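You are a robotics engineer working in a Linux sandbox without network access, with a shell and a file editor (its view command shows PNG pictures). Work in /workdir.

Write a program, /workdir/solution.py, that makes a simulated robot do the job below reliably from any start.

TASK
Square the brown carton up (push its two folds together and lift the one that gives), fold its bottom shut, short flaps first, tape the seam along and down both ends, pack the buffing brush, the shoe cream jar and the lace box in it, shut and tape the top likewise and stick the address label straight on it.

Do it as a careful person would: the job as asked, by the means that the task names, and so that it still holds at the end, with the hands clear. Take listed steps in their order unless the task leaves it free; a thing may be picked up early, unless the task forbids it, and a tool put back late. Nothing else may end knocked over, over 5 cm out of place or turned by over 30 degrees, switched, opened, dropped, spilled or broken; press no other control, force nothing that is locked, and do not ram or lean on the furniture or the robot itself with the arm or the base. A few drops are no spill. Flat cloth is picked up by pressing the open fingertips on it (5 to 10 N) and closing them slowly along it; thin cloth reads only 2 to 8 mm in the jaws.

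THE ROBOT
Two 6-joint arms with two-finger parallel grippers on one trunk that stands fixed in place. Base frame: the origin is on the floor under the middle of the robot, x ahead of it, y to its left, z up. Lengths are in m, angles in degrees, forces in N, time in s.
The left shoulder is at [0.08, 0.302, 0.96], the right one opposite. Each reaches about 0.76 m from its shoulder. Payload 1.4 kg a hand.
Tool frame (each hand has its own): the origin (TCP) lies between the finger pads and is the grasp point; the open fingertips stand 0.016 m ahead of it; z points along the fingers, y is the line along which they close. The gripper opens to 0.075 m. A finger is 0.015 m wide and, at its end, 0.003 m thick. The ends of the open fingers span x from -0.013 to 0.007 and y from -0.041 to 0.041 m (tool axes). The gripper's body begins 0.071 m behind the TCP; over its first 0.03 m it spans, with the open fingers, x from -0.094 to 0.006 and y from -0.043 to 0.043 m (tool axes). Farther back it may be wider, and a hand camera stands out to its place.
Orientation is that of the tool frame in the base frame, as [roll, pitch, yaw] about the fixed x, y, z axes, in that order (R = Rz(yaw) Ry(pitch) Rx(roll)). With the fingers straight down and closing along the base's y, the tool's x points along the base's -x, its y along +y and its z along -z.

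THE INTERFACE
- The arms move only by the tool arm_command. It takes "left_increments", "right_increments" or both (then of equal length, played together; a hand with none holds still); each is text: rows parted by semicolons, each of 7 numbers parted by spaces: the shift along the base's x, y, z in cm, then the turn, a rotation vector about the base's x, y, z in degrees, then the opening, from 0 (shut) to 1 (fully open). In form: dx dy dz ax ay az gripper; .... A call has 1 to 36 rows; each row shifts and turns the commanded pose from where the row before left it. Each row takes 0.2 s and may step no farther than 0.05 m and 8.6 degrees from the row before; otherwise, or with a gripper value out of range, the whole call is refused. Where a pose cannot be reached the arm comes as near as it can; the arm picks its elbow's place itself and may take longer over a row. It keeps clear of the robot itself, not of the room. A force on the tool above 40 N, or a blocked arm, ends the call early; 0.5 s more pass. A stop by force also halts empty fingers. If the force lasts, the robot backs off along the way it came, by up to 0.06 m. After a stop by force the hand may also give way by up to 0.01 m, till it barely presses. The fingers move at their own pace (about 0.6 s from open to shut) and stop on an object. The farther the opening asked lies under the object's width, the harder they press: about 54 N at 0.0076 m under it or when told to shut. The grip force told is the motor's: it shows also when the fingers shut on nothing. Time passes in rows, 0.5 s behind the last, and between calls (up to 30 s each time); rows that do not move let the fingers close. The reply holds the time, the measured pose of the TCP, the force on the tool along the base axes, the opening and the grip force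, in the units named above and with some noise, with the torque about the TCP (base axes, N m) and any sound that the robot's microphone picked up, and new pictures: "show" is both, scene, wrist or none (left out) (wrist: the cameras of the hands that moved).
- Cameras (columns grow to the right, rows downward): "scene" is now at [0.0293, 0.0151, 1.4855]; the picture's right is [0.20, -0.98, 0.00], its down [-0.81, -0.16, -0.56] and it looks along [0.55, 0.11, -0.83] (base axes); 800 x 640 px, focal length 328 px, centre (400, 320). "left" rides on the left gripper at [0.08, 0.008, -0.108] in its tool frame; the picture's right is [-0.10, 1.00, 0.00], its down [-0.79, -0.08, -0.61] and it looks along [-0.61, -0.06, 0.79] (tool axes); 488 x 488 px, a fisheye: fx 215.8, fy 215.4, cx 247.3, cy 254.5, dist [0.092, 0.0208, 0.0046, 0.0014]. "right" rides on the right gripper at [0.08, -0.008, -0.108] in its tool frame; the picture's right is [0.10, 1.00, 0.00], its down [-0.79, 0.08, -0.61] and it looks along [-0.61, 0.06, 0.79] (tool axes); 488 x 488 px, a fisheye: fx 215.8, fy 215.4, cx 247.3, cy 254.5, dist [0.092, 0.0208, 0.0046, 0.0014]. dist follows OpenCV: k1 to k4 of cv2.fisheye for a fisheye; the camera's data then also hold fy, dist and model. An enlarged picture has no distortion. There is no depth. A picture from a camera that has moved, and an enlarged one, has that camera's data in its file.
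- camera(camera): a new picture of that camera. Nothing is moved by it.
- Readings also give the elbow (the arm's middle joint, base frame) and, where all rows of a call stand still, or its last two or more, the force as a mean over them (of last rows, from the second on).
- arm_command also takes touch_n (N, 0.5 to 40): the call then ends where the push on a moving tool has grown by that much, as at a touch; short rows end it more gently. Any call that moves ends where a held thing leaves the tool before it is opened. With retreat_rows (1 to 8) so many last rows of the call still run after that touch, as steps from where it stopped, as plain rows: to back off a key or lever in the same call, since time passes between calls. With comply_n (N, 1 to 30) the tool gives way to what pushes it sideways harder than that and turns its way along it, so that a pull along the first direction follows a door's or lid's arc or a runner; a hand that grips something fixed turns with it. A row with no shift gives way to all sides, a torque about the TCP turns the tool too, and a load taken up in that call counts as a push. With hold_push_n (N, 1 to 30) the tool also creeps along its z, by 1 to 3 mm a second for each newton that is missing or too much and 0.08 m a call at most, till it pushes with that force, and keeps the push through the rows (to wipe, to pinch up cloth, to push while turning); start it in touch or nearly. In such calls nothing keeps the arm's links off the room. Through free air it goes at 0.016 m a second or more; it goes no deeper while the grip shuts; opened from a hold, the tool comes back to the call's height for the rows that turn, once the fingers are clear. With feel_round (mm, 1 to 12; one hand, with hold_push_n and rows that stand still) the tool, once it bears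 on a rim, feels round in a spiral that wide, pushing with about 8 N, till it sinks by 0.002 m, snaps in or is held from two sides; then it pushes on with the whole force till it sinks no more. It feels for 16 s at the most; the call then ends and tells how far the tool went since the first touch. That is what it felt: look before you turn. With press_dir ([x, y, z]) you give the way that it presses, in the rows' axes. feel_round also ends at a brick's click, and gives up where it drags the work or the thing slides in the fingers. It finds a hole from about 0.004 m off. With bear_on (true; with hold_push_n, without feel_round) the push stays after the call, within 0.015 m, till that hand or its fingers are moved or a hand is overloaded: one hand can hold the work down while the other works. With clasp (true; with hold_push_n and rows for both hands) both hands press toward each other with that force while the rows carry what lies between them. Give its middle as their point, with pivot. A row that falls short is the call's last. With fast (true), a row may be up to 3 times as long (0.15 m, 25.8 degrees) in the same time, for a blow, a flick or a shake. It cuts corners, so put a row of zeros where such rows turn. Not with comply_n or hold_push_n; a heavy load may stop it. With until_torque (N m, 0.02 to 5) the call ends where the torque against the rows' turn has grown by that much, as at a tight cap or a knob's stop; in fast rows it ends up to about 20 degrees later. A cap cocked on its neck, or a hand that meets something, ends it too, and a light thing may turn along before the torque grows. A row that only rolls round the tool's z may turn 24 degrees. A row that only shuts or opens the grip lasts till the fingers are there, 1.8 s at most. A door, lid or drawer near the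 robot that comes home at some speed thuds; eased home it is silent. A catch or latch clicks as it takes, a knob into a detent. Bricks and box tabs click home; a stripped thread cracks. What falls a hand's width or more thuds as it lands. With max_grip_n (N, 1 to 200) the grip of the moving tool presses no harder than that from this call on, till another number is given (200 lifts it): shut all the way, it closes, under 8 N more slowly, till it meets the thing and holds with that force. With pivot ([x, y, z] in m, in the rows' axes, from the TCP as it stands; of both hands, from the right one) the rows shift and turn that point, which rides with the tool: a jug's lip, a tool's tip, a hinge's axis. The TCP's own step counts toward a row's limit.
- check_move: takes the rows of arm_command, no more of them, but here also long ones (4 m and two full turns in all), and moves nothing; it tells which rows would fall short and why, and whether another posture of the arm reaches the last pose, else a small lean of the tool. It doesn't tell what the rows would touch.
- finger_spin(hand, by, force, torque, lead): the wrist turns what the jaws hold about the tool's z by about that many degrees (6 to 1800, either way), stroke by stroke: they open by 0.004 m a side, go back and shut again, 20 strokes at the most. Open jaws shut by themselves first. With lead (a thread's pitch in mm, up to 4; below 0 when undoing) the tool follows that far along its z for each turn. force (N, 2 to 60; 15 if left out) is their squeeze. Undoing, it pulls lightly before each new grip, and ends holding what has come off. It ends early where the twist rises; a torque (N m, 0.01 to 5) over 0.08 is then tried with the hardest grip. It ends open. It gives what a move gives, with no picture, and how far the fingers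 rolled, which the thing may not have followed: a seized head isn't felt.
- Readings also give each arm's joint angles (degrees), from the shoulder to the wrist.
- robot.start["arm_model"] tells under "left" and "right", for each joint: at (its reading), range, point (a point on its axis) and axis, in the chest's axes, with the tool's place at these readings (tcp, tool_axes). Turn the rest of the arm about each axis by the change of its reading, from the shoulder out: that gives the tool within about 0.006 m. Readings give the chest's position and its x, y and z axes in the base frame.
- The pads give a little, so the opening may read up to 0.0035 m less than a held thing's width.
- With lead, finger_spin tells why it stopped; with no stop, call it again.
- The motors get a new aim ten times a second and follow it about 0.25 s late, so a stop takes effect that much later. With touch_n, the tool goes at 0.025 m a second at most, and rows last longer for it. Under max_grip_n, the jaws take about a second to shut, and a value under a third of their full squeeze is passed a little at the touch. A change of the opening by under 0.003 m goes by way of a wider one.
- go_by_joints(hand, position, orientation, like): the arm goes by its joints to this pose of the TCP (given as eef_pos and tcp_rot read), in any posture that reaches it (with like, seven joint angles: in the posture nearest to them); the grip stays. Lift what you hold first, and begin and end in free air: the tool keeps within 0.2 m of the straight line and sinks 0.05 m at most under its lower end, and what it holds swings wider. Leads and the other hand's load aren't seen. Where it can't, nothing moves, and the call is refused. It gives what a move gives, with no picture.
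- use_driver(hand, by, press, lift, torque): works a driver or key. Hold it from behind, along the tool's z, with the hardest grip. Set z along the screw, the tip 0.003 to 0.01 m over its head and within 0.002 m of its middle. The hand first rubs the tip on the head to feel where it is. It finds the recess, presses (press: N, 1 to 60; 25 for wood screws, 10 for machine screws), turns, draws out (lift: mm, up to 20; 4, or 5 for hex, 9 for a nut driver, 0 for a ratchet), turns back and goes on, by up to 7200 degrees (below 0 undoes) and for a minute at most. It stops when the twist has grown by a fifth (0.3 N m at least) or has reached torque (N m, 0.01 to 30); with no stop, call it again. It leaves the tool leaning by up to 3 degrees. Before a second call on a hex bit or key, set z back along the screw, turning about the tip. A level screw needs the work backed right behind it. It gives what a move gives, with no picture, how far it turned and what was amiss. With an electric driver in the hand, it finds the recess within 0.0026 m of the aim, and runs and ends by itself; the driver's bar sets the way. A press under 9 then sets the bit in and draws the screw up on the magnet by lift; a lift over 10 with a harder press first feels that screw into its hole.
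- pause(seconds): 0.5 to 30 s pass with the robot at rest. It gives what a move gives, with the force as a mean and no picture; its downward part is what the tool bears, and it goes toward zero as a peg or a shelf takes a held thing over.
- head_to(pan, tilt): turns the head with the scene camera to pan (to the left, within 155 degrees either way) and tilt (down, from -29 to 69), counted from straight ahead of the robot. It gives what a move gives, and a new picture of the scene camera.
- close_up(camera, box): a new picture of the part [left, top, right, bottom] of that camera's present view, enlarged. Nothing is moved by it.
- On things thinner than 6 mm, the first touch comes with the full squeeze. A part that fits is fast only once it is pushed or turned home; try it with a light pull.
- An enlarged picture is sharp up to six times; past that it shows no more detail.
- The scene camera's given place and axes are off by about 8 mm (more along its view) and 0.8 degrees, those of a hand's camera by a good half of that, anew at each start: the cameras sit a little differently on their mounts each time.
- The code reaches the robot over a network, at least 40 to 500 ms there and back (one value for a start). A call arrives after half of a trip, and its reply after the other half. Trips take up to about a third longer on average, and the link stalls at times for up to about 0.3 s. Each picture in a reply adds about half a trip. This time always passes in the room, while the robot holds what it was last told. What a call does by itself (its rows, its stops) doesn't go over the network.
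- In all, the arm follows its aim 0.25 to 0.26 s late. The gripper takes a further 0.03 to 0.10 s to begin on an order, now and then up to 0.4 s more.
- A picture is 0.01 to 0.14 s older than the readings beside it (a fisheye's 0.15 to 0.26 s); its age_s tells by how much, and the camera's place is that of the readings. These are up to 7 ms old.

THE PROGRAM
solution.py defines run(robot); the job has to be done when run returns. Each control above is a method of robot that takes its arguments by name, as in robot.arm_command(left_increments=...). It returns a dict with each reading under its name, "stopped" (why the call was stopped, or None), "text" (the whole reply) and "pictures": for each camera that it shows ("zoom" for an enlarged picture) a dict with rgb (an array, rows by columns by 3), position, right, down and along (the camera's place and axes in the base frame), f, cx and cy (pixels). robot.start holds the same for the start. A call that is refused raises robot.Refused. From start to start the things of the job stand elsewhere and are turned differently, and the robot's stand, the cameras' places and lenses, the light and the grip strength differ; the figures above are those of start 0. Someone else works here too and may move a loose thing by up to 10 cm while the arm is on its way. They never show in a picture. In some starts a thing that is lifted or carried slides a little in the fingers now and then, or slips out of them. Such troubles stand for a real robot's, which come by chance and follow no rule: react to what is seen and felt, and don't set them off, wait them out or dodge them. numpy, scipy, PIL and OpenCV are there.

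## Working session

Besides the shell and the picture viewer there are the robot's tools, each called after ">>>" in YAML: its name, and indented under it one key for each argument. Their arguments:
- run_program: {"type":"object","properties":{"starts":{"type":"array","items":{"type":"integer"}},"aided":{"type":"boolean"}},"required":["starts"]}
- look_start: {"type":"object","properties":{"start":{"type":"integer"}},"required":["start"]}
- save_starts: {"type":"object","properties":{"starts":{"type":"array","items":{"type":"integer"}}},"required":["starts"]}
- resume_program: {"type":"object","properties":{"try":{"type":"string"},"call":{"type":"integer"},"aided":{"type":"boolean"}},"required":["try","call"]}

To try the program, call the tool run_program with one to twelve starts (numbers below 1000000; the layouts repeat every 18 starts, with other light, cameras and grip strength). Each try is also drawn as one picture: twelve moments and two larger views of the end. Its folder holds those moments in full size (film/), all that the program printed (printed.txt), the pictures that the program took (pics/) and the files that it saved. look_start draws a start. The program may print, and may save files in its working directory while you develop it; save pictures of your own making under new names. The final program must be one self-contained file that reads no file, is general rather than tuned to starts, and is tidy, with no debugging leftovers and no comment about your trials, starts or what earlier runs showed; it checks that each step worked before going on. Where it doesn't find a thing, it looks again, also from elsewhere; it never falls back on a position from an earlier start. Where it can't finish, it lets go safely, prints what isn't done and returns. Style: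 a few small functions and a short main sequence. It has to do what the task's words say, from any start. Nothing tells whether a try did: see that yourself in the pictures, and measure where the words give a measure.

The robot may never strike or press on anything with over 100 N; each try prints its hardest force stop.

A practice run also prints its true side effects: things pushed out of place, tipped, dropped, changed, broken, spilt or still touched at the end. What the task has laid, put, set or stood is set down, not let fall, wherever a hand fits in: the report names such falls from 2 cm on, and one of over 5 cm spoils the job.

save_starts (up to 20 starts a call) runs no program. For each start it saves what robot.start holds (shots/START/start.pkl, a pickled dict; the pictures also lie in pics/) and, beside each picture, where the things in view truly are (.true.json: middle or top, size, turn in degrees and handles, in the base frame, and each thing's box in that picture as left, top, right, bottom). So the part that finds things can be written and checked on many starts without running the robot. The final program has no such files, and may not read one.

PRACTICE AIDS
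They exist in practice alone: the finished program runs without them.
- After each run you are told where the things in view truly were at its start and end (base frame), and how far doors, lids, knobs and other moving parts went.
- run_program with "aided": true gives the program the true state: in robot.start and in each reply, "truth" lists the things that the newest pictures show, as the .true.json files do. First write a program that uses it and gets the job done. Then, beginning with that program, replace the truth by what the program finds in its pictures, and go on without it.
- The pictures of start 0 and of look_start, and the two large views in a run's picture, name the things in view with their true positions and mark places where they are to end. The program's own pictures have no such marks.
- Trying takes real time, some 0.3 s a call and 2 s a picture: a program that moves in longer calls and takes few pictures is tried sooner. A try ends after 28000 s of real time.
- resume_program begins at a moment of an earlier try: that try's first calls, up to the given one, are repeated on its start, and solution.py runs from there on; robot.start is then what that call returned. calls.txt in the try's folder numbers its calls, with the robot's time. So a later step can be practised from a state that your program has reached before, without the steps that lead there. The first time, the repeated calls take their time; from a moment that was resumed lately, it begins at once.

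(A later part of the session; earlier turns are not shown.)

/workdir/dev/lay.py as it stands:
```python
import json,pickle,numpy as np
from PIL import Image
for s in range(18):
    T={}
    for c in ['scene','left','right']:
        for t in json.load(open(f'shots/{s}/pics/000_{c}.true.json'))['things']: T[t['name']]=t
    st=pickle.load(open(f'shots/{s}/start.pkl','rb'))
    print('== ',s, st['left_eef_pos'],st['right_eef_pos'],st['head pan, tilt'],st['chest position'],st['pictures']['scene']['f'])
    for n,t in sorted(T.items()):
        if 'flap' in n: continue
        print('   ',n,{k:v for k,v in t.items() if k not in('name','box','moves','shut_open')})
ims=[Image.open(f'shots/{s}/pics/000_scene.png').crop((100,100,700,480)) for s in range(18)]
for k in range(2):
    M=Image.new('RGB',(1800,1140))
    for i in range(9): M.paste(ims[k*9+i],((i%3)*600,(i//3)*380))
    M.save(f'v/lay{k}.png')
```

View /workdir/v/m.png

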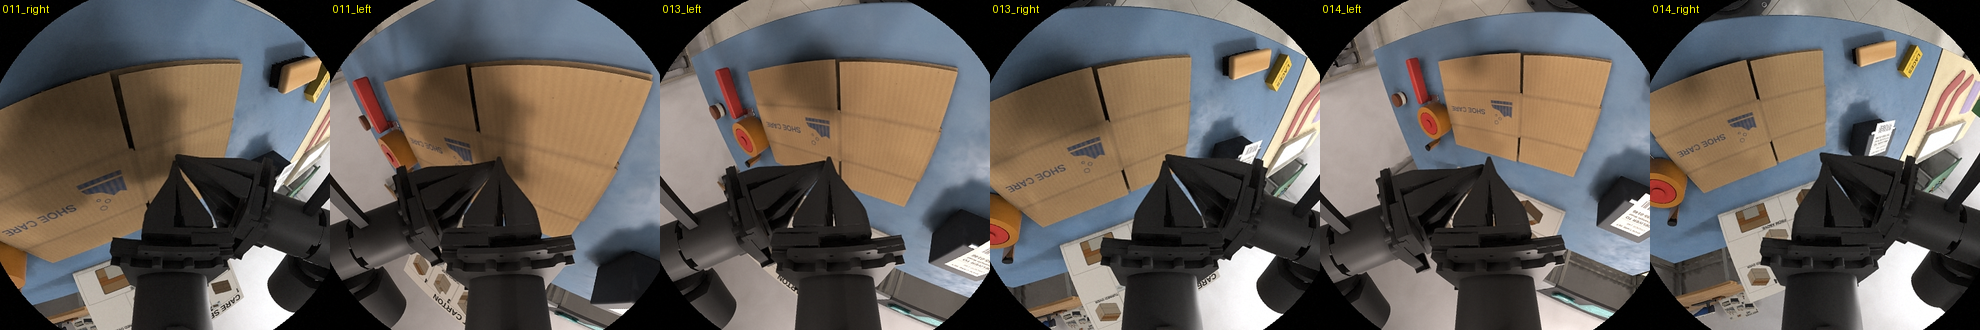

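```bash
cd /workdir; cat dev/lib.py; cat dev/mk.sh; cat dev/mont.py; ls runs; python3 dev/lay.py | head -80
```

```text
import numpy as np, cv2
from scipy.spatial.transform import Rotation as Rot
np.set_printoptions(precision=4,suppress=True,linewidth=170)
A=lambda *v: np.array(v if len(v)>1 else v[0],float)
X,Y,Z=np.eye(3)
TABLE=0.74
SIDE={'left':1,'right':-1}
LIM=np.array([[-148,173],[-88,118],[2,175],[-88,88],[2,178],[-118,118.]])
def unit(v):
    v=np.array(v,float); return v/np.linalg.norm(v)
def rot(axis,deg): return Rot.from_rotvec(unit(axis)*np.radians(deg)).as_matrix()
def frame(z,x=None,y=None):
    z=unit(z)
    if x is None: x=np.cross(y,z)
    x=unit(x-z*np.dot(x,z)); return np.column_stack([x,np.cross(z,x),z])
DOWN=frame(-Z,-X)
def ik(hand,p,R):
    s=SIDE[hand]
    w=p-0.1663*R[:,2]-0.044*R[:,0]-A(0.06,0.3*s,0.96)
    az=np.arctan2(w[1],w[0]); e=A(np.cos(az),np.sin(az),0); n=np.cross(Z,e)
    z=R[:,2]; pitch=np.arctan2(-z[2],z@e); yaw=np.arcsin(np.clip(z@n,-1,1))
    r=w@e-0.02-0.074*np.cos(pitch); h=w[2]+0.074*np.sin(pitch)
    a,b=0.264,np.hypot(0.245,0.06); d=np.hypot(r,h)
    c=(d*d-a*a-b*b)/(2*a*b)
    if abs(c)>1: return None
    bend=np.arccos(c)
    j2=np.arctan2(r,h)-np.arctan2(b*np.sin(bend),a+b*np.cos(bend))
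    j4=bend+np.arctan2(0.06,0.245)
    j5=pitch-j2-(j4-np.pi/2)
    down=-(np.sin(pitch)*e+np.cos(pitch)*Z)
    roll=np.arctan2(np.cross(down,R[:,0])@z,down@R[:,0])
    return np.degrees([-s*az,j2,j4,j5,np.pi/2+s*yaw,-s*roll])
def margin(hand,p,R):
    q=ik(hand,p,R)
    if q is None: return -99
    m=np.minimum(q-LIM[:,0],LIM[:,1]-q); m[2]=min(q[2]-22,175-q[2])
    return m.min()
def pose_of(r,h): return A(r[h+'_eef_pos']),Rot.from_euler('xyz',r[h+'_tcp_rot'],degrees=True).as_matrix()
def ang(R1,R2): return np.degrees(Rot.from_matrix(R1@R2.T).as_rotvec())
class Bot:
    def __init__(s,robot):
        s.robot=robot; s.r=robot.start; s.cmd={}; s.grip={}; s.truth={}
        if 'left_eef_pos' not in s.r: s.r=robot.pause(seconds=0.5)
        for h in SIDE:
            s.cmd[h]=pose_of(s.r,h); g=s.r[h+'_finger_gap']/0.075
            s.grip[h]=0 if s.r[h+'_grip_force']>5 else min(1,g)
        s.note(robot.start)
    def note(s,r):
        for t in r.get('truth',[]) or []: s.truth[t['name'].replace('brown carton ','')]=t
    def pose(s,h): return pose_of(s.r,h)
    def force(s,h): return A(s.r[h+'_ft_force'])
    def move(s,left=None,right=None,v=0.15,w=35,**kw):
        """each: list of (p,R,grip) with None for unchanged; waypoints of two hands are paired"""
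        paths={h:p for h,p in (('left',left),('right',right)) if p}
        n=max(map(len,paths.values())); seq={h:[] for h in paths}
        cur={h:(*s.cmd[h],s.grip[h]) for h in paths}
        for i in range(n):
            goal={}; k=1
            for h,path in paths.items():
                wp=tuple(path[i]) if i<len(path) else ()
                wp=wp+(None,)*(3-len(wp))
                goal[h]=tuple(c if x is None else x for c,x in zip(cur[h],wp))
                k=max(k,np.linalg.norm(goal[h][0]-cur[h][0])/(0.2*v),np.linalg.norm(ang(goal[h][1],cur[h][1]))/(0.2*w))
            k=int(np.ceil(k-1e-6))
            for h in paths:
                (p0,R0,g0),(p1,R1,g1)=cur[h],goal[h]; rv=np.radians(ang(R1,R0))
                for j in range(1,k+1): seq[h].append((p0+(p1-p0)*j/k,Rot.from_rotvec(rv*j/k).as_matrix()@R0,g0+(g1-g0)*j/k))
            cur=goal
        N=len(next(iter(seq.values())))
        show=kw.pop('show','none')
        for h in paths:
            ms=[margin(h,p,R) for p,R,g in seq[h]]
            if min(ms)<0:
                i=int(np.argmin(ms)); print('!! IK',h,i,N,seq[h][i][0],ik(h,*seq[h][i][:2]))
        for a in range(0,N,36):
            args={}
            for h in paths:
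                rows=[]
                for p,R,g in seq[h][a:a+36]:
                    rows.append(' '.join('%.4f'%x for x in (*(100*(p-s.cmd[h][0])),*ang(R,s.cmd[h][1]),g)))
                    s.cmd[h]=(p,R); s.grip[h]=g
                args[h+'_increments']=';'.join(rows)
            s.r=s.robot.arm_command(**args,show=show if a+36>=N else 'none',**kw); s.note(s.r)
            extra=[l for l in s.r['text'].split('\n') if not any(l.startswith(k) for k in ('t:','left_','right_','chest','head pan','left joints','right joints','stops so far'))]
            if extra: print('   >>',extra)
            if s.r['stopped'] or 'out of reach' in s.r['text']:
                for h in paths: s.cmd[h]=s.pose(h)
                return False
        return True
    def servo(s,tol=0.001,n=5,**goals):
        for _ in range(n):
            paths={}
            for h,(p,R) in goals.items():
                q,Q=s.pose(h); e=p-q
                if np.linalg.norm(e)>tol: paths[h]=[(s.cmd[h][0]+e*0.9,Rot.from_rotvec(np.radians(ang(R,Q))*0.7).as_matrix()@s.cmd[h][1])]
            if not paths: break
            s.move(**paths,v=0.04)
    def rep(s,tag='',hands=SIDE):
        for h in hands:
            p,R=s.pose(h)
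            print('%-8s t%.0f %s'%(tag,s.r['t'],h[0]),p,'err',np.round((p-s.cmd[h][0])*1000,1),np.round(ang(R,s.cmd[h][1]),1),'F',s.force(h),'gap',s.r[h+'_finger_gap'],s.r[h+'_grip_force'])
    def cam(s,c='scene'):
        r=s.robot.camera(camera=c); s.note(r); s.last=r['pictures'][c]; return s.last
    def zoom(s,c,P,half,pic=None):
        pic=pic or s.cam(c); u,v=project(pic,P); H,W=pic['rgb'].shape[:2]; hv=half*H/W
        u=np.clip(u,half,W-half); v=np.clip(v,hv,H-hv)
        r=s.robot.close_up(camera=c,box=[int(u-half),int(v-hv),int(u+half),int(v+hv)]); s.note(r); return r['pictures']['zoom']
    def carton(s,tag=''):
        T=s.truth; c=T.get('brown carton',{})
        print(tag,'C',c.get('centre'),c.get('yaw'),c.get('tilt'),' '.join('%s:%.0f'%(''.join(w[0] for w in k.replace('back','K').replace(' flap','').split()),t['now']) for k,t in sorted(T.items()) if 'now' in t))
        s.truth={k:t for k,t in T.items() if 'now' not in t and k!='brown carton'}
def project(pic,P):
    d=np.asarray(P,float)-pic['position']; x,y,z=d@pic['right'],d@pic['down'],d@pic['along']
    if 'dist' in pic:
        r=np.hypot(x,y)+1e-12; t=np.arctan2(r,z); k=pic['dist']; td=t*(1+k[0]*t**2+k[1]*t**4+k[2]*t**6+k[3]*t**8)
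        return np.stack([pic['cx']+pic['f']*td*x/r,pic['cy']+pic['fy']*td*y/r],-1)
    return np.stack([pic['cx']+pic['f']*x/z,pic['cy']+pic['f']*y/z],-1)
#!/bin/bash
# builds solution.py from the library and an experiment read from stdin
cat /workdir/dev/lib.py - > /workdir/solution.py; python3 -m py_compile /workdir/solution.py
import sys,glob,re
from PIL import Image,ImageDraw
# mont.py RUN pattern cols width [from] [to]
run=sorted(glob.glob('/workdir/runs/%s*'%sys.argv[1]))[-1] if sys.argv[1]!='-' else sorted(glob.glob('/workdir/runs/*'),key=lambda s:int(s.split('/')[-1].split('_')[0]))[-1]
fs=sorted((f for f in glob.glob(run+'/pics/*.png') if re.search(sys.argv[2],f.split('/')[-1])),key=lambda f:int(f.split('/')[-1].split('_')[0]))
cols=int(sys.argv[3]);w=int(sys.argv[4])
a=int(sys.argv[5]) if len(sys.argv)>5 else 0; b=int(sys.argv[6]) if len(sys.argv)>6 else None
fs=fs[a:b]
ims=[Image.open(f).convert('RGB') for f in fs]; ims=[i.resize((w,i.height*w//i.width),Image.LANCZOS) for i in ims]
h=max(i.height for i in ims)
M=Image.new('RGB',(cols*w,h*((len(ims)+cols-1)//cols)))
for i,(im,f) in enumerate(zip(ims,fs)):
    ImageDraw.Draw(im).text((3,3),f.split('/')[-1][:-4],fill=(255,255,0)); M.paste(im,((i%cols)*w,(i//cols)*h))
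M.save('/workdir/v/m.png'); print(run,len(fs),M.size)
002_start8
003_start8
004_start8
005_start8
006_start8
007_start8
008_start8
009_start8
010_start8
011_start8
012_start8
013_start8
==  0 [0.3222, 0.339, 0.9549] [0.2694, -0.0389, 0.9567] [11.3, 56.1] [0.0, -0.0001, 0.9601] 328.0
    address label {'centre': [0.589, 0.418, 0.815], 'size': [0.076, 0.114, 0.0], 'yaw': -76.0, 'tilt': 0, 'foot_top_z': [0.814, 0.816]}
    brown carton back wall {'centre': [0.422, -0.049, 0.751], 'axis': [-0.94, 0.34, 0.0], 'pivot': [0.385, -0.152, 0.749], 'now': 178.0}
    brown carton inside {'top': [0.431, 0.107, 0.818], 'size': [0.208, 0.138], 'yaw': -110.0}
    brown carton left wall {'centre': [0.485, 0.125, 0.748], 'axis': [-0.94, 0.34, 0.0], 'pivot': [0.46, 0.055, 0.749], 'now': 2.0}
    buffing brush {'centre': [0.44, 0.364, 0.757], 'size': [0.12, 0.042, 0.034], 'yaw': -118.0, 'tilt': 0, 'foot_top_z': [0.74, 0.774]}
    label feeder {'centre': [0.615, 0.424, 0.777], 'size': [0.12, 0.118, 0.075], 'yaw': -76.0, 'tilt': 0, 'foot_top_z': [0.74, 0.815]}
    lace box {'centre': [0.391, 0.545, 0.752], 'size': [0.085, 0.045, 0.024], 'yaw': 121.0, 'tilt': 0, 'foot_top_z': [0.74, 0.764]}
    red tape gun {'centre': [0.54, -0.18, 0.769], 'size': [0.307, 0.125, 0.058], 'yaw': 12.0, 'tilt': 0, 'foot_top_z': [0.74, 0.798], 'handles': [[0.453, -0.216, 0.769]]}
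    shoe cream jar {'centre': [0.56, -0.323, 0.76], 'size': [0.052, 0.052, 0.041], 'yaw': 17.0, 'tilt': 0, 'foot_top_z': [0.74, 0.781]}
==  1 [0.3516, 0.1778, 0.9563] [0.3223, -0.0842, 0.9564] [0.9, 59.5] [0.0002, -0.0, 0.9599] 298.1
    address label {'centre': [0.502, 0.29, 0.815], 'size': [0.076, 0.114, 0.0], 'yaw': -75.0, 'tilt': 0, 'foot_top_z': [0.814, 0.816]}
    brown carton {'centre': [0.401, -0.001, 0.742], 'size': [0.22, 0.101, 0.004], 'yaw': -66.0, 'tilt': 0, 'foot_top_z': [0.74, 0.743]}
    brown carton back wall {'centre': [0.463, -0.138, 0.751], 'axis': [-0.91, -0.41, 0.0], 'pivot': [0.508, -0.238, 0.749], 'now': 178.0}
    brown carton inside {'top': [0.36, -0.02, 0.818], 'size': [0.208, 0.138], 'yaw': -66.0}
    brown carton left wall {'centre': [0.387, 0.031, 0.748], 'axis': [-0.91, -0.41, 0.0], 'pivot': [0.417, -0.038, 0.749], 'now': 2.0}
    buffing brush {'centre': [0.368, 0.178, 0.757], 'size': [0.12, 0.042, 0.034], 'yaw': 0.0, 'tilt': 0, 'foot_top_z': [0.74, 0.774]}
    label feeder {'centre': [0.527, 0.297, 0.777], 'size': [0.12, 0.118, 0.075], 'yaw': -75.0, 'tilt': 0, 'foot_top_z': [0.74, 0.815]}
    lace box {'centre': [0.339, 0.3, 0.752], 'size': [0.085, 0.045, 0.024], 'yaw': -146.0, 'tilt': 0, 'foot_top_z': [0.74, 0.764]}
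    red tape gun {'centre': [0.445, -0.332, 0.769], 'size': [0.307, 0.125, 0.058], 'yaw': -1.0, 'tilt': 0, 'foot_top_z': [0.74, 0.798], 'handles': [[0.351, -0.348, 0.769]]}
    shoe cream jar {'centre': [0.507, -0.47, 0.76], 'size': [0.052, 0.052, 0.041], 'yaw': 24.0, 'tilt': 0, 'foot_top_z': [0.74, 0.781]}
==  2 [0.3185, 0.3286, 0.9553] [0.2708, -0.0342, 0.956] [-1.2, 62.2] [0.0, 0.0001, 0.9601] 334.8
    address label {'centre': [0.532, 0.335, 0.815], 'size': [0.076, 0.114, 0.0], 'yaw': -90.0, 'tilt': 0, 'foot_top_z': [0.814, 0.816]}
    brown carton back wall {'centre': [0.437, -0.04, 0.751], 'axis': [-1.0, 0.0, 0.0], 'pivot': [0.437, -0.15, 0.749], 'now': 178.0}
    brown carton inside {'top': [0.392, 0.11, 0.818], 'size': [0.208, 0.138], 'yaw': -90.0}
    brown carton left wall {'centre': [0.437, 0.145, 0.748], 'axis': [-1.0, 0.0, 0.0], 'pivot': [0.437, 0.07, 0.749], 'now': 2.0}
    buffing brush {'centre': [0.327, 0.315, 0.757], 'size': [0.12, 0.042, 0.034], 'yaw': -153.0, 'tilt': 0, 'foot_top_z': [0.74, 0.774]}
    label feeder {'centre': [0.558, 0.335, 0.777], 'size': [0.12, 0.118, 0.075], 'yaw': -90.0, 'tilt': 0, 'foot_top_z': [0.74, 0.815]}
    lace box {'centre': [0.327, 0.425, 0.752], 'size': [0.085, 0.045, 0.024], 'yaw': -134.0, 'tilt': 0, 'foot_top_z': [0.74, 0.764]}
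    red tape gun {'centre': [0.461, -0.251, 0.769], 'size': [0.307, 0.125, 0.058], 'yaw': 10.0, 'tilt': 0, 'foot_top_z': [0.74, 0.798], 'handles': [[0.372, -0.284, 0.769]]}
    shoe cream jar {'centre': [0.339, -0.413, 0.76], 'size': [0.052, 0.052, 0.041], 'yaw': -11.0, 'tilt': 0, 'foot_top_z': [0.74, 0.781]}
==  3 [0.2198, 0.5096, 1.0219] [0.2675, -0.0569, 0.9559] [3.6, 58.1] [-0.0001, 0.0002, 0.96] 401.0
    address label {'centre': [0.567, 0.34, 0.815], 'size': [0.076, 0.114, 0.0], 'yaw': -97.0, 'tilt': 0, 'foot_top_z': [0.814, 0.816]}
    brown carton back wall {'centre': [0.425, -0.082, 0.751], 'axis': [-0.95, 0.32, 0.0], 'pivot': [0.39, -0.187, 0.749], 'now': 178.0}
    brown carton inside {'top': [0.431, 0.074, 0.818], 'size': [0.208, 0.138], 'yaw': -109.0}
    brown carton left wall {'centre': [0.484, 0.093, 0.748], 'axis': [-0.95, 0.32, 0.0], 'pivot': [0.46, 0.022, 0.749], 'now': 2.0}
    buffing brush {'centre': [0.427, 0.298, 0.757], 'size': [0.12, 0.042, 0.034], 'yaw': -14.0, 'tilt': 0, 'foot_top_z': [0.74, 0.774]}
    lace box {'centre': [0.481, 0.458, 0.752], 'size': [0.085, 0.045, 0.024], 'yaw': 92.0, 'tilt': 0, 'foot_top_z': [0.74, 0.764]}
    red tape gun {'centre': [0.545, -0.228, 0.769], 'size': [0.307, 0.125, 0.058], 'yaw': 6.0, 'tilt': 0, 'foot_top_z': [0.74, 0.798], 'handles': [[0.454, -0.255, 0.769]]}
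    shoe cream jar {'centre': [0.548, -0.392, 0.76], 'size': [0.052, 0.052, 0.041], 'yaw': -154.0, 'tilt': 0, 'foot_top_z': [0.74, 0.781]}
==  4 [0.3601, 0.3316, 0.9556] [0.2707, -0.0256, 0.9571] [4.2, 62.0] [0.0, -0.0002, 0.9601] 355.5
    address label {'centre': [0.482, 0.335, 0.815], 'size': [0.076, 0.114, 0.0], 'yaw': -90.0, 'tilt': 0, 'foot_top_z': [0.814, 0.816]}
    brown carton {'centre': [0.387, 0.11, 0.742], 'size': [0.22, 0.101, 0.004], 'yaw': -90.0, 'tilt': 0, 'foot_top_z': [0.74, 0.743]}
    brown carton back wall {'centre': [0.387, -0.04, 0.751], 'axis': [-1.0, 0.0, 0.0], 'pivot': [0.387, -0.15, 0.749], 'now': 178.0}
    brown carton inside {'top': [0.342, 0.11, 0.818], 'size': [0.208, 0.138], 'yaw': -90.0}
    brown carton left wall {'centre': [0.387, 0.145, 0.748], 'axis': [-1.0, 0.0, 0.0], 'pivot': [0.387, 0.07, 0.749], 'now': 2.0}
    buffing brush {'centre': [0.293, 0.289, 0.757], 'size': [0.12, 0.042, 0.034], 'yaw': -177.0, 'tilt': 0, 'foot_top_z': [0.74, 0.774]}
    label feeder {'centre': [0.508, 0.335, 0.777], 'size': [0.12, 0.118, 0.075], 'yaw': -90.0, 'tilt': 0, 'foot_top_z': [0.74, 0.815]}
    lace box {'centre': [0.308, 0.471, 0.752], 'size': [0.085, 0.045, 0.024], 'yaw': 125.0, 'tilt': 0, 'foot_top_z': [0.74, 0.764]}
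    red tape gun {'centre': [0.411, -0.251, 0.769], 'size': [0.307, 0.125, 0.058], 'yaw': 10.0, 'tilt': 0, 'foot_top_z': [0.74, 0.798], 'handles': [[0.322, -0.284, 0.769]]}
    shoe cream jar {'centre': [0.416, -0.402, 0.76], 'size': [0.052, 0.052, 0.041], 'yaw': 123.0, 'tilt': 0, 'foot_top_z': [0.74, 0.781]}
==  5 [0.2378, 0.4898, 0.9866] [0.316, -0.1029, 0.956] [-7.5, 48.9] [-0.0001, -0.0001, 0.9599] 361.8
    address label {'centre': [0.579, 0.255, 0.815], 'size': [0.076, 0.114, 0.0], 'yaw': -95.0, 'tilt': 0, 'foot_top_z': [0.814, 0.816]}
    brown carton {'centre': [0.505, 0.037, 0.742], 'size': [0.22, 0.101, 0.004], 'yaw': -103.0, 'tilt': 0, 'foot_top_z': [0.74, 0.743]}
    brown carton back wall {'centre': [0.47, -0.109, 0.751], 'axis': [-0.97, 0.23, 0.0], 'pivot': [0.445, -0.216, 0.749], 'now': 178.0}
    brown carton inside {'top': [0.462, 0.047, 0.818], 'size': [0.208, 0.138], 'yaw': -103.0}
    brown carton left wall {'centre': [0.513, 0.071, 0.748], 'axis': [-0.97, 0.23, 0.0], 'pivot': [0.496, -0.002, 0.749], 'now': 2.0}
    buffing brush {'centre': [0.428, 0.237, 0.757], 'size': [0.12, 0.042, 0.034], 'yaw': -156.0, 'tilt': 0, 'foot_top_z': [0.74, 0.774]}
    lace box {'centre': [0.468, 0.376, 0.752], 'size': [0.085, 0.045, 0.024], 'yaw': 17.0, 'tilt': 0, 'foot_top_z': [0.74, 0.764]}
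    red tape gun {'centre': [0.609, -0.294, 0.769], 'size': [0.307, 0.125, 0.058], 'yaw': 2.0, 'tilt': 0, 'foot_top_z': [0.74, 0.798], 'handles': [[0.517, -0.315, 0.769]]}
    shoe cream jar {'centre': [0.427, -0.47, 0.76], 'size': [0.052, 0.052, 0.041], 'yaw': -97.0, 'tilt': 0, 'foot_top_z': [0.74, 0.781]}
==  6 [0.3497, 0.1846, 0.956] [0.2671, -0.0671, 0.9877] [2.3, 56.8] [0.0001, 0.0001, 0.96] 315.9
    address label {'centre': [0.657, 0.223, 0.815], 'size': [0.076, 0.114, 0.0], 'yaw': -76.0, 'tilt': 0, 'foot_top_z': [0.814, 0.816]}
    brown carton {'centre': [0.446, 0.013, 0.742], 'size': [0.22, 0.101, 0.004], 'yaw': -13.0, 'tilt': 0, 'foot_top_z': [0.74, 0.743]}
    brown carton back wall {'centre': [0.592, -0.02, 0.751], 'axis': [-0.22, -0.98, 0.0], 'pivot': [0.699, -0.044, 0.749], 'now': 178.0}
    brown carton inside {'top': [0.436, -0.03, 0.818], 'size': [0.208, 0.138], 'yaw': -13.0}
    brown carton left wall {'centre': [0.411, 0.021, 0.748], 'axis': [-0.22, -0.98, 0.0], 'pivot': [0.485, 0.004, 0.749], 'now': 2.0}
    buffing brush {'centre': [0.428, 0.23, 0.757], 'size': [0.12, 0.042, 0.034], 'yaw': 34.0, 'tilt': 0, 'foot_top_z': [0.74, 0.774]}
    label feeder {'centre': [0.683, 0.229, 0.777], 'size': [0.12, 0.118, 0.075], 'yaw': -76.0, 'tilt': 0, 'foot_top_z': [0.74, 0.815]}
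    lace box {'centre': [0.539, 0.359, 0.752], 'size': [0.085, 0.045, 0.024], 'yaw': -15.0, 'tilt': 0, 'foot_top_z': [0.74, 0.764]}
    shoe cream jar {'centre': [0.502, -0.237, 0.76], 'size': [0.052, 0.052, 0.041], 'yaw': -142.0, 'tilt': 0, 'foot_top_z': [0.74, 0.781]}
==  7 [0.2762, 0.2823, 1.0158] [0.2722, -0.0186, 0.9805] [-0.2, 59.3] [-0.0001, -0.0, 0.9599] 309.0
    address label {'centre': [0.428, 0.343, 0.815], 'size': [0.076, 0.114, 0.0], 'yaw': -91.0, 'tilt': 0, 'foot_top_z': [0.814, 0.816]}
    brown carton back wall {'centre': [0.415, -0.045, 0.751], 'axis': [-1.0, -0.03, 0.0], 'pivot': [0.418, -0.155, 0.749], 'now': 178.0}
    brown carton inside {'top': [0.365, 0.104, 0.818], 'size': [0.208, 0.138], 'yaw': -88.0}
    brown carton left wall {'centre': [0.408, 0.14, 0.748], 'axis': [-1.0, -0.03, 0.0], 'pivot': [0.411, 0.065, 0.749], 'now': 2.0}
    buffing brush {'centre': [0.284, 0.287, 0.757], 'size': [0.12, 0.042, 0.034], 'yaw': -11.0, 'tilt': 0, 'foot_top_z': [0.74, 0.774]}
    label feeder {'centre': [0.454, 0.342, 0.777], 'size': [0.12, 0.118, 0.075], 'yaw': -91.0, 'tilt': 0, 'foot_top_z': [0.74, 0.815]}
    lace box {'centre': [0.284, 0.387, 0.752], 'size': [0.085, 0.045, 0.024], 'yaw': -175.0, 'tilt': 0, 'foot_top_z': [0.74, 0.764]}
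    red tape gun {'centre': [0.441, -0.264, 0.769], 'size': [0.307, 0.125, 0.058], 'yaw': 1.0, 'tilt': 0, 'foot_top_z': [0.74, 0.798], 'handles': [[0.348, -0.283, 0.769]]}
```

View /workdir/start0/pics/000_scene.png

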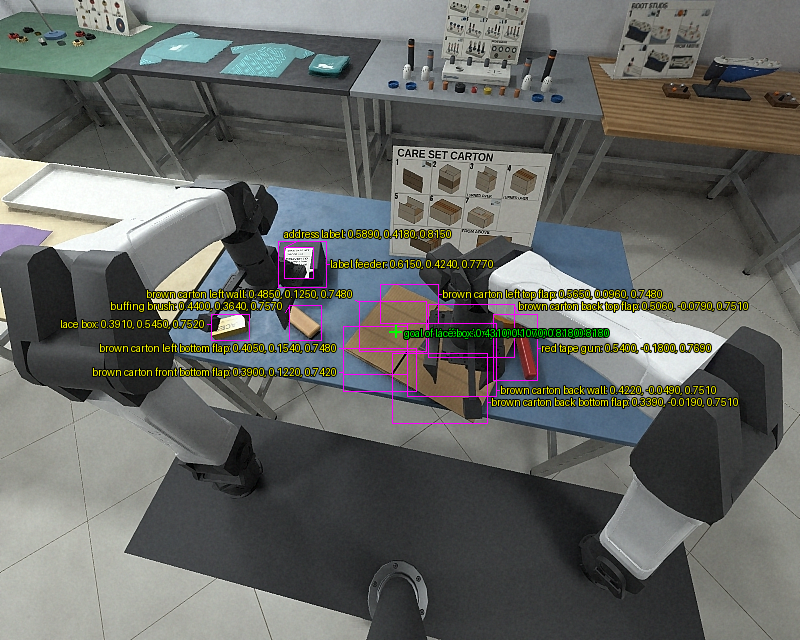

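```bash
cd /workdir; ls v; for r in runs/*; do echo $r $(ls $r/pics | grep -c png); done; ls runs/002_start8/pics runs/003_start8/pics | grep png | tr '\n' ' '; cat shots/8/pics/000_scene.true.json | python3 -c "
import json,sys
d=json.load(sys.stdin)
for t in (d if isinstance(d,list) else d['things']): print({k:v for k,v in t.items() if k!='box'})"
```

```text
a.png
b.png
lay0.png
lay1.png
m.png
runs/002_start8 15
runs/003_start8 12
runs/004_start8 16
runs/005_start8 15
runs/006_start8 15
runs/007_start8 14
runs/008_start8 14
runs/009_start8 14
runs/010_start8 14
runs/011_start8 17
runs/012_start8 14
runs/013_start8 14
000_left.png 000_right.png 000_scene.png 001_left.png 001_right.png 001_scene.png 002_scene.png 003_zoom.png 004_zoom.png 005_zoom.png 006_zoom.png 007_zoom.png 008_zoom.png 009_zoom.png 010_zoom.png 000_left.png 000_right.png 000_scene.png 014_right.png 015_zoom.png 017_right.png 018_zoom.png 023_left.png 024_zoom.png 025_scene.png 026_zoom.png 027_zoom.png {'name': 'buffing brush', 'centre': [0.358, 0.298, 0.757], 'size': [0.12, 0.042, 0.034], 'yaw': 106.0, 'tilt': 0, 'foot_top_z': [0.74, 0.774]}
{'name': 'brown carton inside', 'top': [0.442, 0.11, 0.818], 'size': [0.208, 0.138], 'yaw': -90.0}
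{'name': 'shoe cream jar', 'centre': [0.493, -0.442, 0.76], 'size': [0.052, 0.052, 0.041], 'yaw': 90.0, 'tilt': 0, 'foot_top_z': [0.74, 0.781]}
{'name': 'lace box', 'centre': [0.368, 0.456, 0.752], 'size': [0.085, 0.045, 0.024], 'yaw': -25.0, 'tilt': 0, 'foot_top_z': [0.74, 0.764]}
{'name': 'address label', 'centre': [0.582, 0.335, 0.815], 'size': [0.076, 0.114, 0.0], 'yaw': -90.0, 'tilt': 0, 'foot_top_z': [0.814, 0.816]}
{'name': 'brown carton back bottom flap', 'centre': [0.398, -0.04, 0.751], 'handles': [[0.368, -0.076, 0.751]], 'moves': 'turns', 'axis': [0.0, -1.0, 0.0], 'pivot': [0.436, -0.04, 0.751], 'now': 0.0, 'shut_open': [90.0, 0.0]}
{'name': 'brown carton left bottom flap', 'centre': [0.402, 0.145, 0.748], 'handles': [[0.372, 0.121, 0.749]], 'moves': 'turns', 'axis': [0.0, -1.0, 0.03], 'pivot': [0.44, 0.145, 0.748], 'now': 0.0, 'shut_open': [90.0, 0.0]}
{'name': 'brown carton back wall', 'centre': [0.487, -0.04, 0.751], 'moves': 'turns', 'axis': [-1.0, 0.0, 0.0], 'pivot': [0.487, -0.15, 0.749], 'now': 178.0, 'shut_open': [90.0, 0.0]}
{'name': 'brown carton front bottom flap', 'centre': [0.398, 0.11, 0.742], 'handles': [[0.368, 0.146, 0.742]], 'moves': 'turns', 'axis': [0.0, 1.0, 0.0], 'pivot': [0.436, 0.11, 0.742], 'now': 0.0, 'shut_open': [90.0, 0.0]}
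{'name': 'brown carton left wall', 'centre': [0.487, 0.145, 0.748], 'moves': 'turns', 'axis': [-1.0, 0.0, 0.0], 'pivot': [0.487, 0.07, 0.749], 'now': 2.0, 'shut_open': [90.0, 0.0]}
{'name': 'label feeder', 'centre': [0.608, 0.335, 0.777], 'size': [0.12, 0.118, 0.075], 'yaw': -90.0, 'tilt': 0, 'foot_top_z': [0.74, 0.815]}
{'name': 'brown carton left top flap', 'centre': [0.572, 0.145, 0.748], 'handles': [[0.602, 0.145, 0.748]], 'moves': 'turns', 'axis': [0.0, 1.0, -0.03], 'pivot': [0.534, 0.145, 0.748], 'now': 0.0, 'shut_open': [90.0, 0.0]}
{'name': 'brown carton back top flap', 'centre': [0.576, -0.04, 0.751], 'handles': [[0.606, -0.04, 0.751]], 'moves': 'turns', 'axis': [0.0, 1.0, 0.0], 'pivot': [0.538, -0.04, 0.751], 'now': 0.0, 'shut_open': [90.0, 0.0]}
{'name': 'red tape gun', 'centre': [0.511, -0.251, 0.769], 'size': [0.307, 0.125, 0.058], 'yaw': 10.0, 'tilt': 0, 'foot_top_z': [0.74, 0.798], 'handles': [[0.422, -0.284, 0.769]]}
{'name': 'brown carton front top flap', 'centre': [0.576, 0.11, 0.742], 'handles': [[0.606, 0.11, 0.742]], 'moves': 'turns', 'axis': [0.0, -1.0, 0.0], 'pivot': [0.538, 0.11, 0.742], 'now': 0.0, 'shut_open': [90.0, 0.0]}
```

```bash
cd /workdir; python3 dev/mont.py 003 '(zoom|01[47]_right|023_left)' 3 520
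```

```text
/workdir/runs/003_start8 8 (1560, 1560)
```

View /workdir/v/m.png

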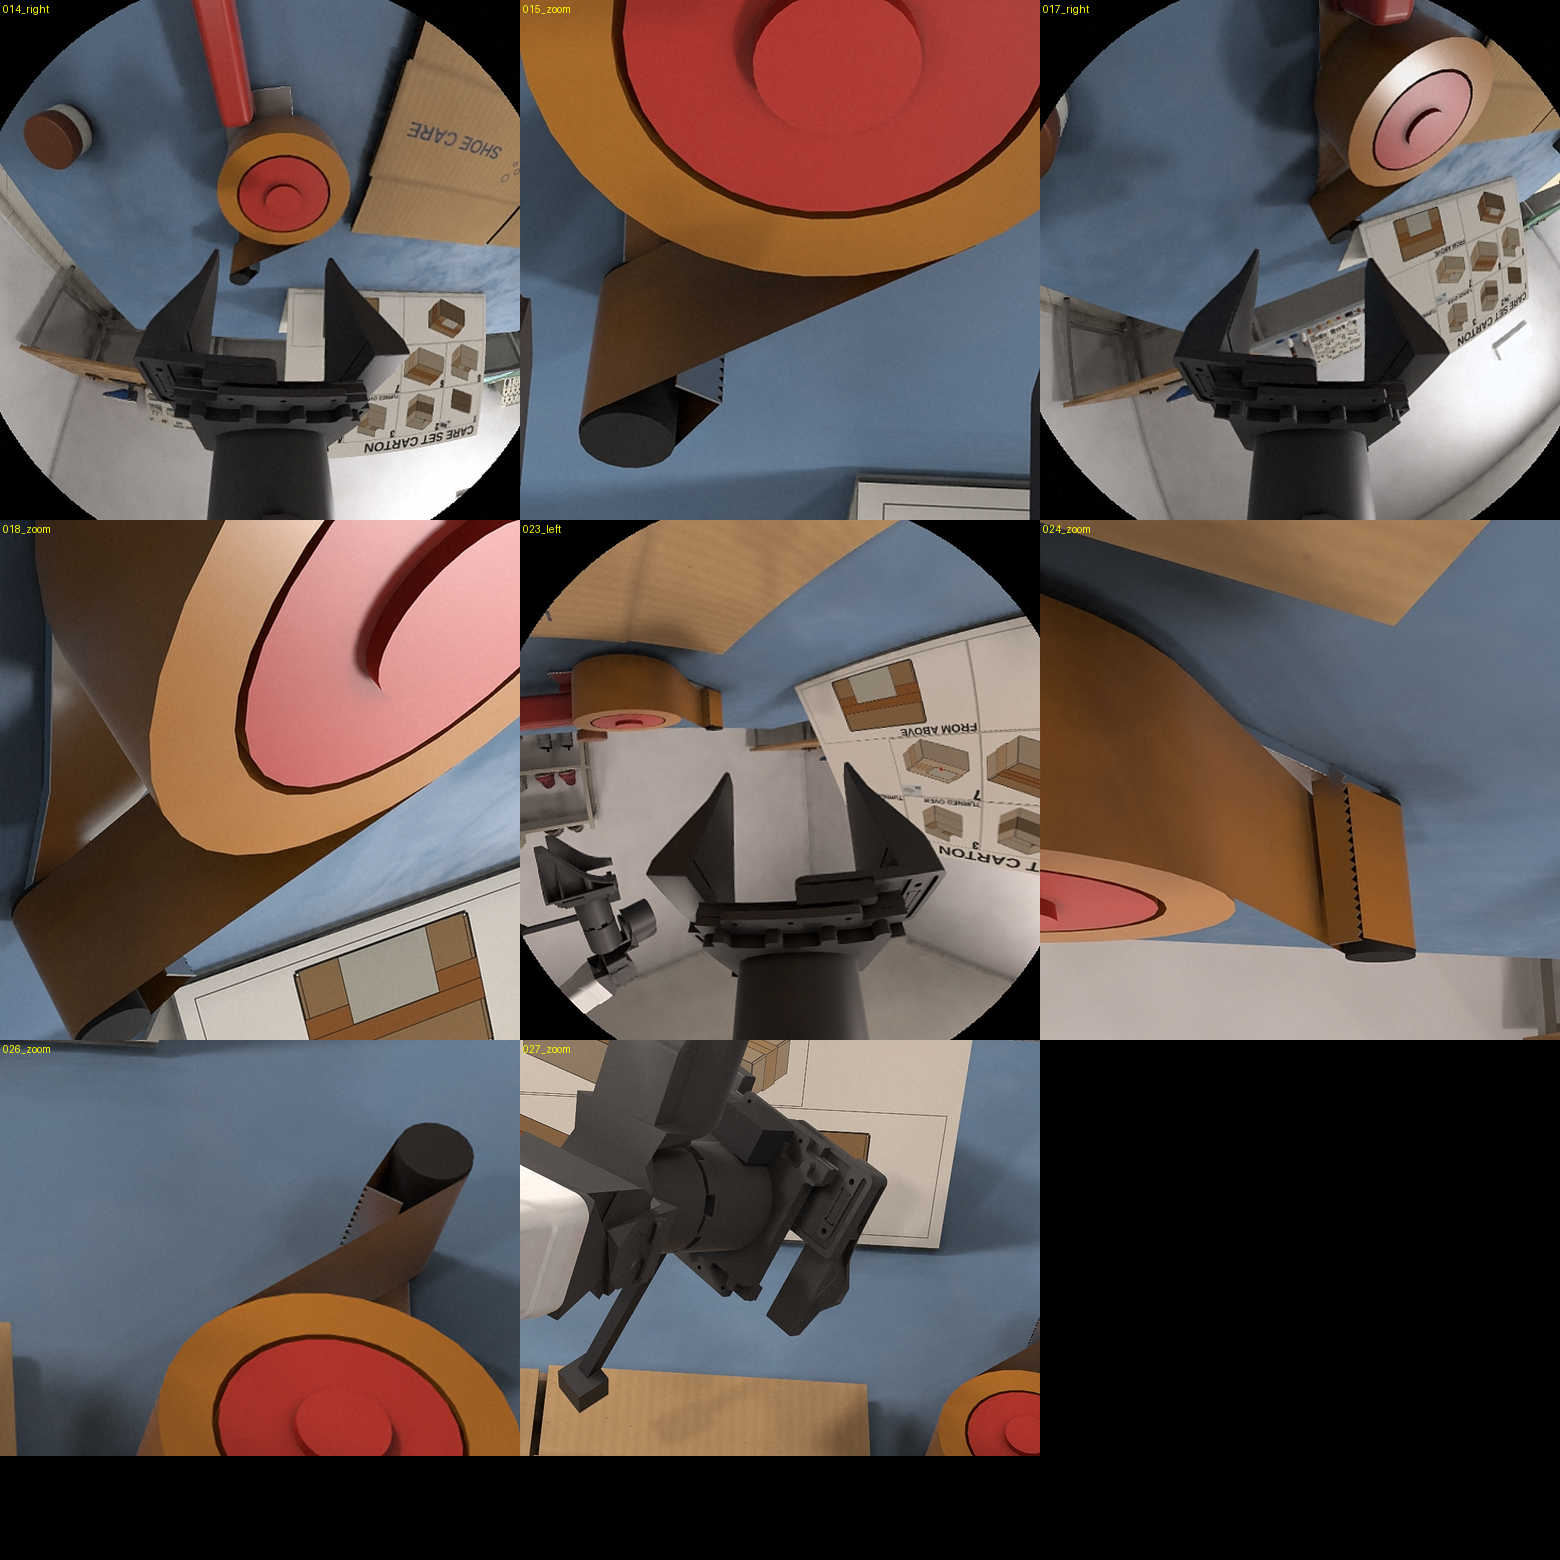

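```bash
cd /workdir; cat > dev/lay2.py <<'E'
import json,glob,numpy as np
from PIL import Image,ImageDraw
def load(s):
    T={}
    for f in glob.glob('shots/%d/pics/*.true.json'%s):
        d=json.load(open(f))
        for t in (d if isinstance(d,list) else d['things']): T[t['name'].replace('brown carton ','')]=t
    return T
def rect(c,sz,yaw):
    a=np.radians(yaw);u=np.array([np.cos(a),np.sin(a)]);v=np.array([-u[1],u[0]])
    return np.array([np.array(c[:2])+i*u*sz[0]/2+j*v*sz[1]/2 for i,j in((1,1),(1,-1),(-1,-1),(-1,1))])
S=420;M=Image.new('RGB',(3*500,6*260),'white');D=ImageDraw.Draw(M)
for s in range(18):
    T=load(s); w=T['back wall']; a=-np.array(w['axis'][:2]); l=np.array([-a[1],a[0]]); c=np.array(w['pivot'][:2])+l*0.185
    yaw=np.degrees(np.arctan2(a[1],a[0]))
    ox,oy=(s%3)*500+250,(s//3)*260+330
    P=lambda p:(ox-p[1]*S,oy-p[0]*S)
    D.polygon([P(p) for p in rect(c,(0.254,0.37),yaw)],outline='brown')
    D.polygon([P(p) for p in rect(c,(0.1,0.37),yaw)],outline='orange')
    out='%2d c %.3f %.3f yaw %4.0f |'%(s,*c,yaw)
    for k,col in(('red tape gun','red'),('label feeder','black'),('buffing brush','green'),('lace box','gold'),('shoe cream jar','blue')):
        if k in T:
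            t=T[k];D.polygon([P(p) for p in rect(t['centre'],t['size'],t['yaw'])],outline=col)
            out+=' %s %.2f %.2f %4.0f'%(k.split()[-1],*t['centre'][:2],t['yaw'])
    for x in(0.3,0.4,0.5,0.6,0.7): D.text(P((x,0.58)),str(x),fill='grey')
    D.ellipse([P((0.2,0))[0]-2,P((0.2,0))[1]-2,P((0.2,0))[0]+2,P((0.2,0))[1]+2],fill='grey')
    D.text((ox-240,oy-325),str(s),fill='red'); print(out)
M.save('v/a.png')
E
python3 dev/lay2.py
```

```text
 0 c 0.448 0.022 yaw  -20 | gun 0.54 -0.18   12 feeder 0.61 0.42  -76 brush 0.44 0.36 -118 box 0.39 0.55  121 jar 0.56 -0.32   17
 1 c 0.432 -0.070 yaw   24 | gun 0.45 -0.33   -1 feeder 0.53 0.30  -75 brush 0.37 0.18    0 box 0.34 0.30 -146 jar 0.51 -0.47   24
 2 c 0.437 0.035 yaw   -0 | gun 0.46 -0.25   10 feeder 0.56 0.34  -90 brush 0.33 0.32 -153 box 0.33 0.42 -134 jar 0.34 -0.41  -11
 3 c 0.449 -0.011 yaw  -19 | gun 0.55 -0.23    6 brush 0.43 0.30  -14 box 0.48 0.46   92 jar 0.55 -0.39 -154
 4 c 0.387 0.035 yaw   -0 | gun 0.41 -0.25   10 feeder 0.51 0.34  -90 brush 0.29 0.29 -177 box 0.31 0.47  125 jar 0.42 -0.40  123
 5 c 0.488 -0.037 yaw  -13 | gun 0.61 -0.29    2 brush 0.43 0.24 -156 box 0.47 0.38   17 jar 0.43 -0.47  -97
 6 c 0.518 -0.003 yaw   77 | feeder 0.68 0.23  -76 brush 0.43 0.23   34 box 0.54 0.36  -15 jar 0.50 -0.24 -142
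 7 c 0.412 0.030 yaw    2 | gun 0.44 -0.26    1 feeder 0.45 0.34  -91 brush 0.28 0.29  -11 box 0.28 0.39 -175 jar 0.47 -0.39   88
 8 c 0.487 0.035 yaw   -0 | gun 0.51 -0.25   10 feeder 0.61 0.34  -90 brush 0.36 0.30  106 box 0.37 0.46  -25 jar 0.49 -0.44   90
 9 c 0.437 -0.065 yaw   -0 | gun 0.46 -0.35   10 feeder 0.56 0.23  -90 brush 0.32 0.20   94 box 0.37 0.33  157 jar 0.34 -0.49 -158
10 c 0.387 -0.065 yaw   -0 | gun 0.41 -0.35   10 feeder 0.51 0.23  -90 brush 0.27 0.21  -34 box 0.38 0.36  -94 jar 0.35 -0.53   30
11 c 0.387 -0.065 yaw   -0 | gun 0.41 -0.35   10 feeder 0.51 0.23  -90 brush 0.36 0.17 -159 box 0.29 0.37   67 jar 0.35 -0.52   86
12 c 0.387 -0.015 yaw   -0 | gun 0.41 -0.30   10 feeder 0.51 0.28  -90 brush 0.39 0.25  100 box 0.28 0.35  100 jar 0.42 -0.43   83
13 c 0.390 -0.101 yaw   -3 | gun 0.44 -0.36   15 feeder 0.52 0.19  -94 brush 0.35 0.16   52 box 0.33 0.32  134 jar 0.30 -0.53  -60
14 c 0.424 -0.093 yaw    5 | gun 0.56 -0.38    8 feeder 0.54 0.23  -98 brush 0.39 0.17   -3 box 0.40 0.29  132 jar 0.40 -0.53 -166
15 c 0.530 0.038 yaw   64 | gun 0.50 -0.18    4 brush 0.45 0.33    1 box 0.49 0.42 -110 jar 0.50 -0.30   28
16 c 0.478 -0.070 yaw    1 | gun 0.44 -0.33   10 brush 0.40 0.20  -44 box 0.41 0.34  -25 jar 0.33 -0.48 -180
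17 c 0.392 -0.024 yaw    6 | gun 0.43 -0.28    9 feeder 0.56 0.31  -59 brush 0.38 0.25  -26 box 0.43 0.38   83 jar 0.49 -0.42 -149
```

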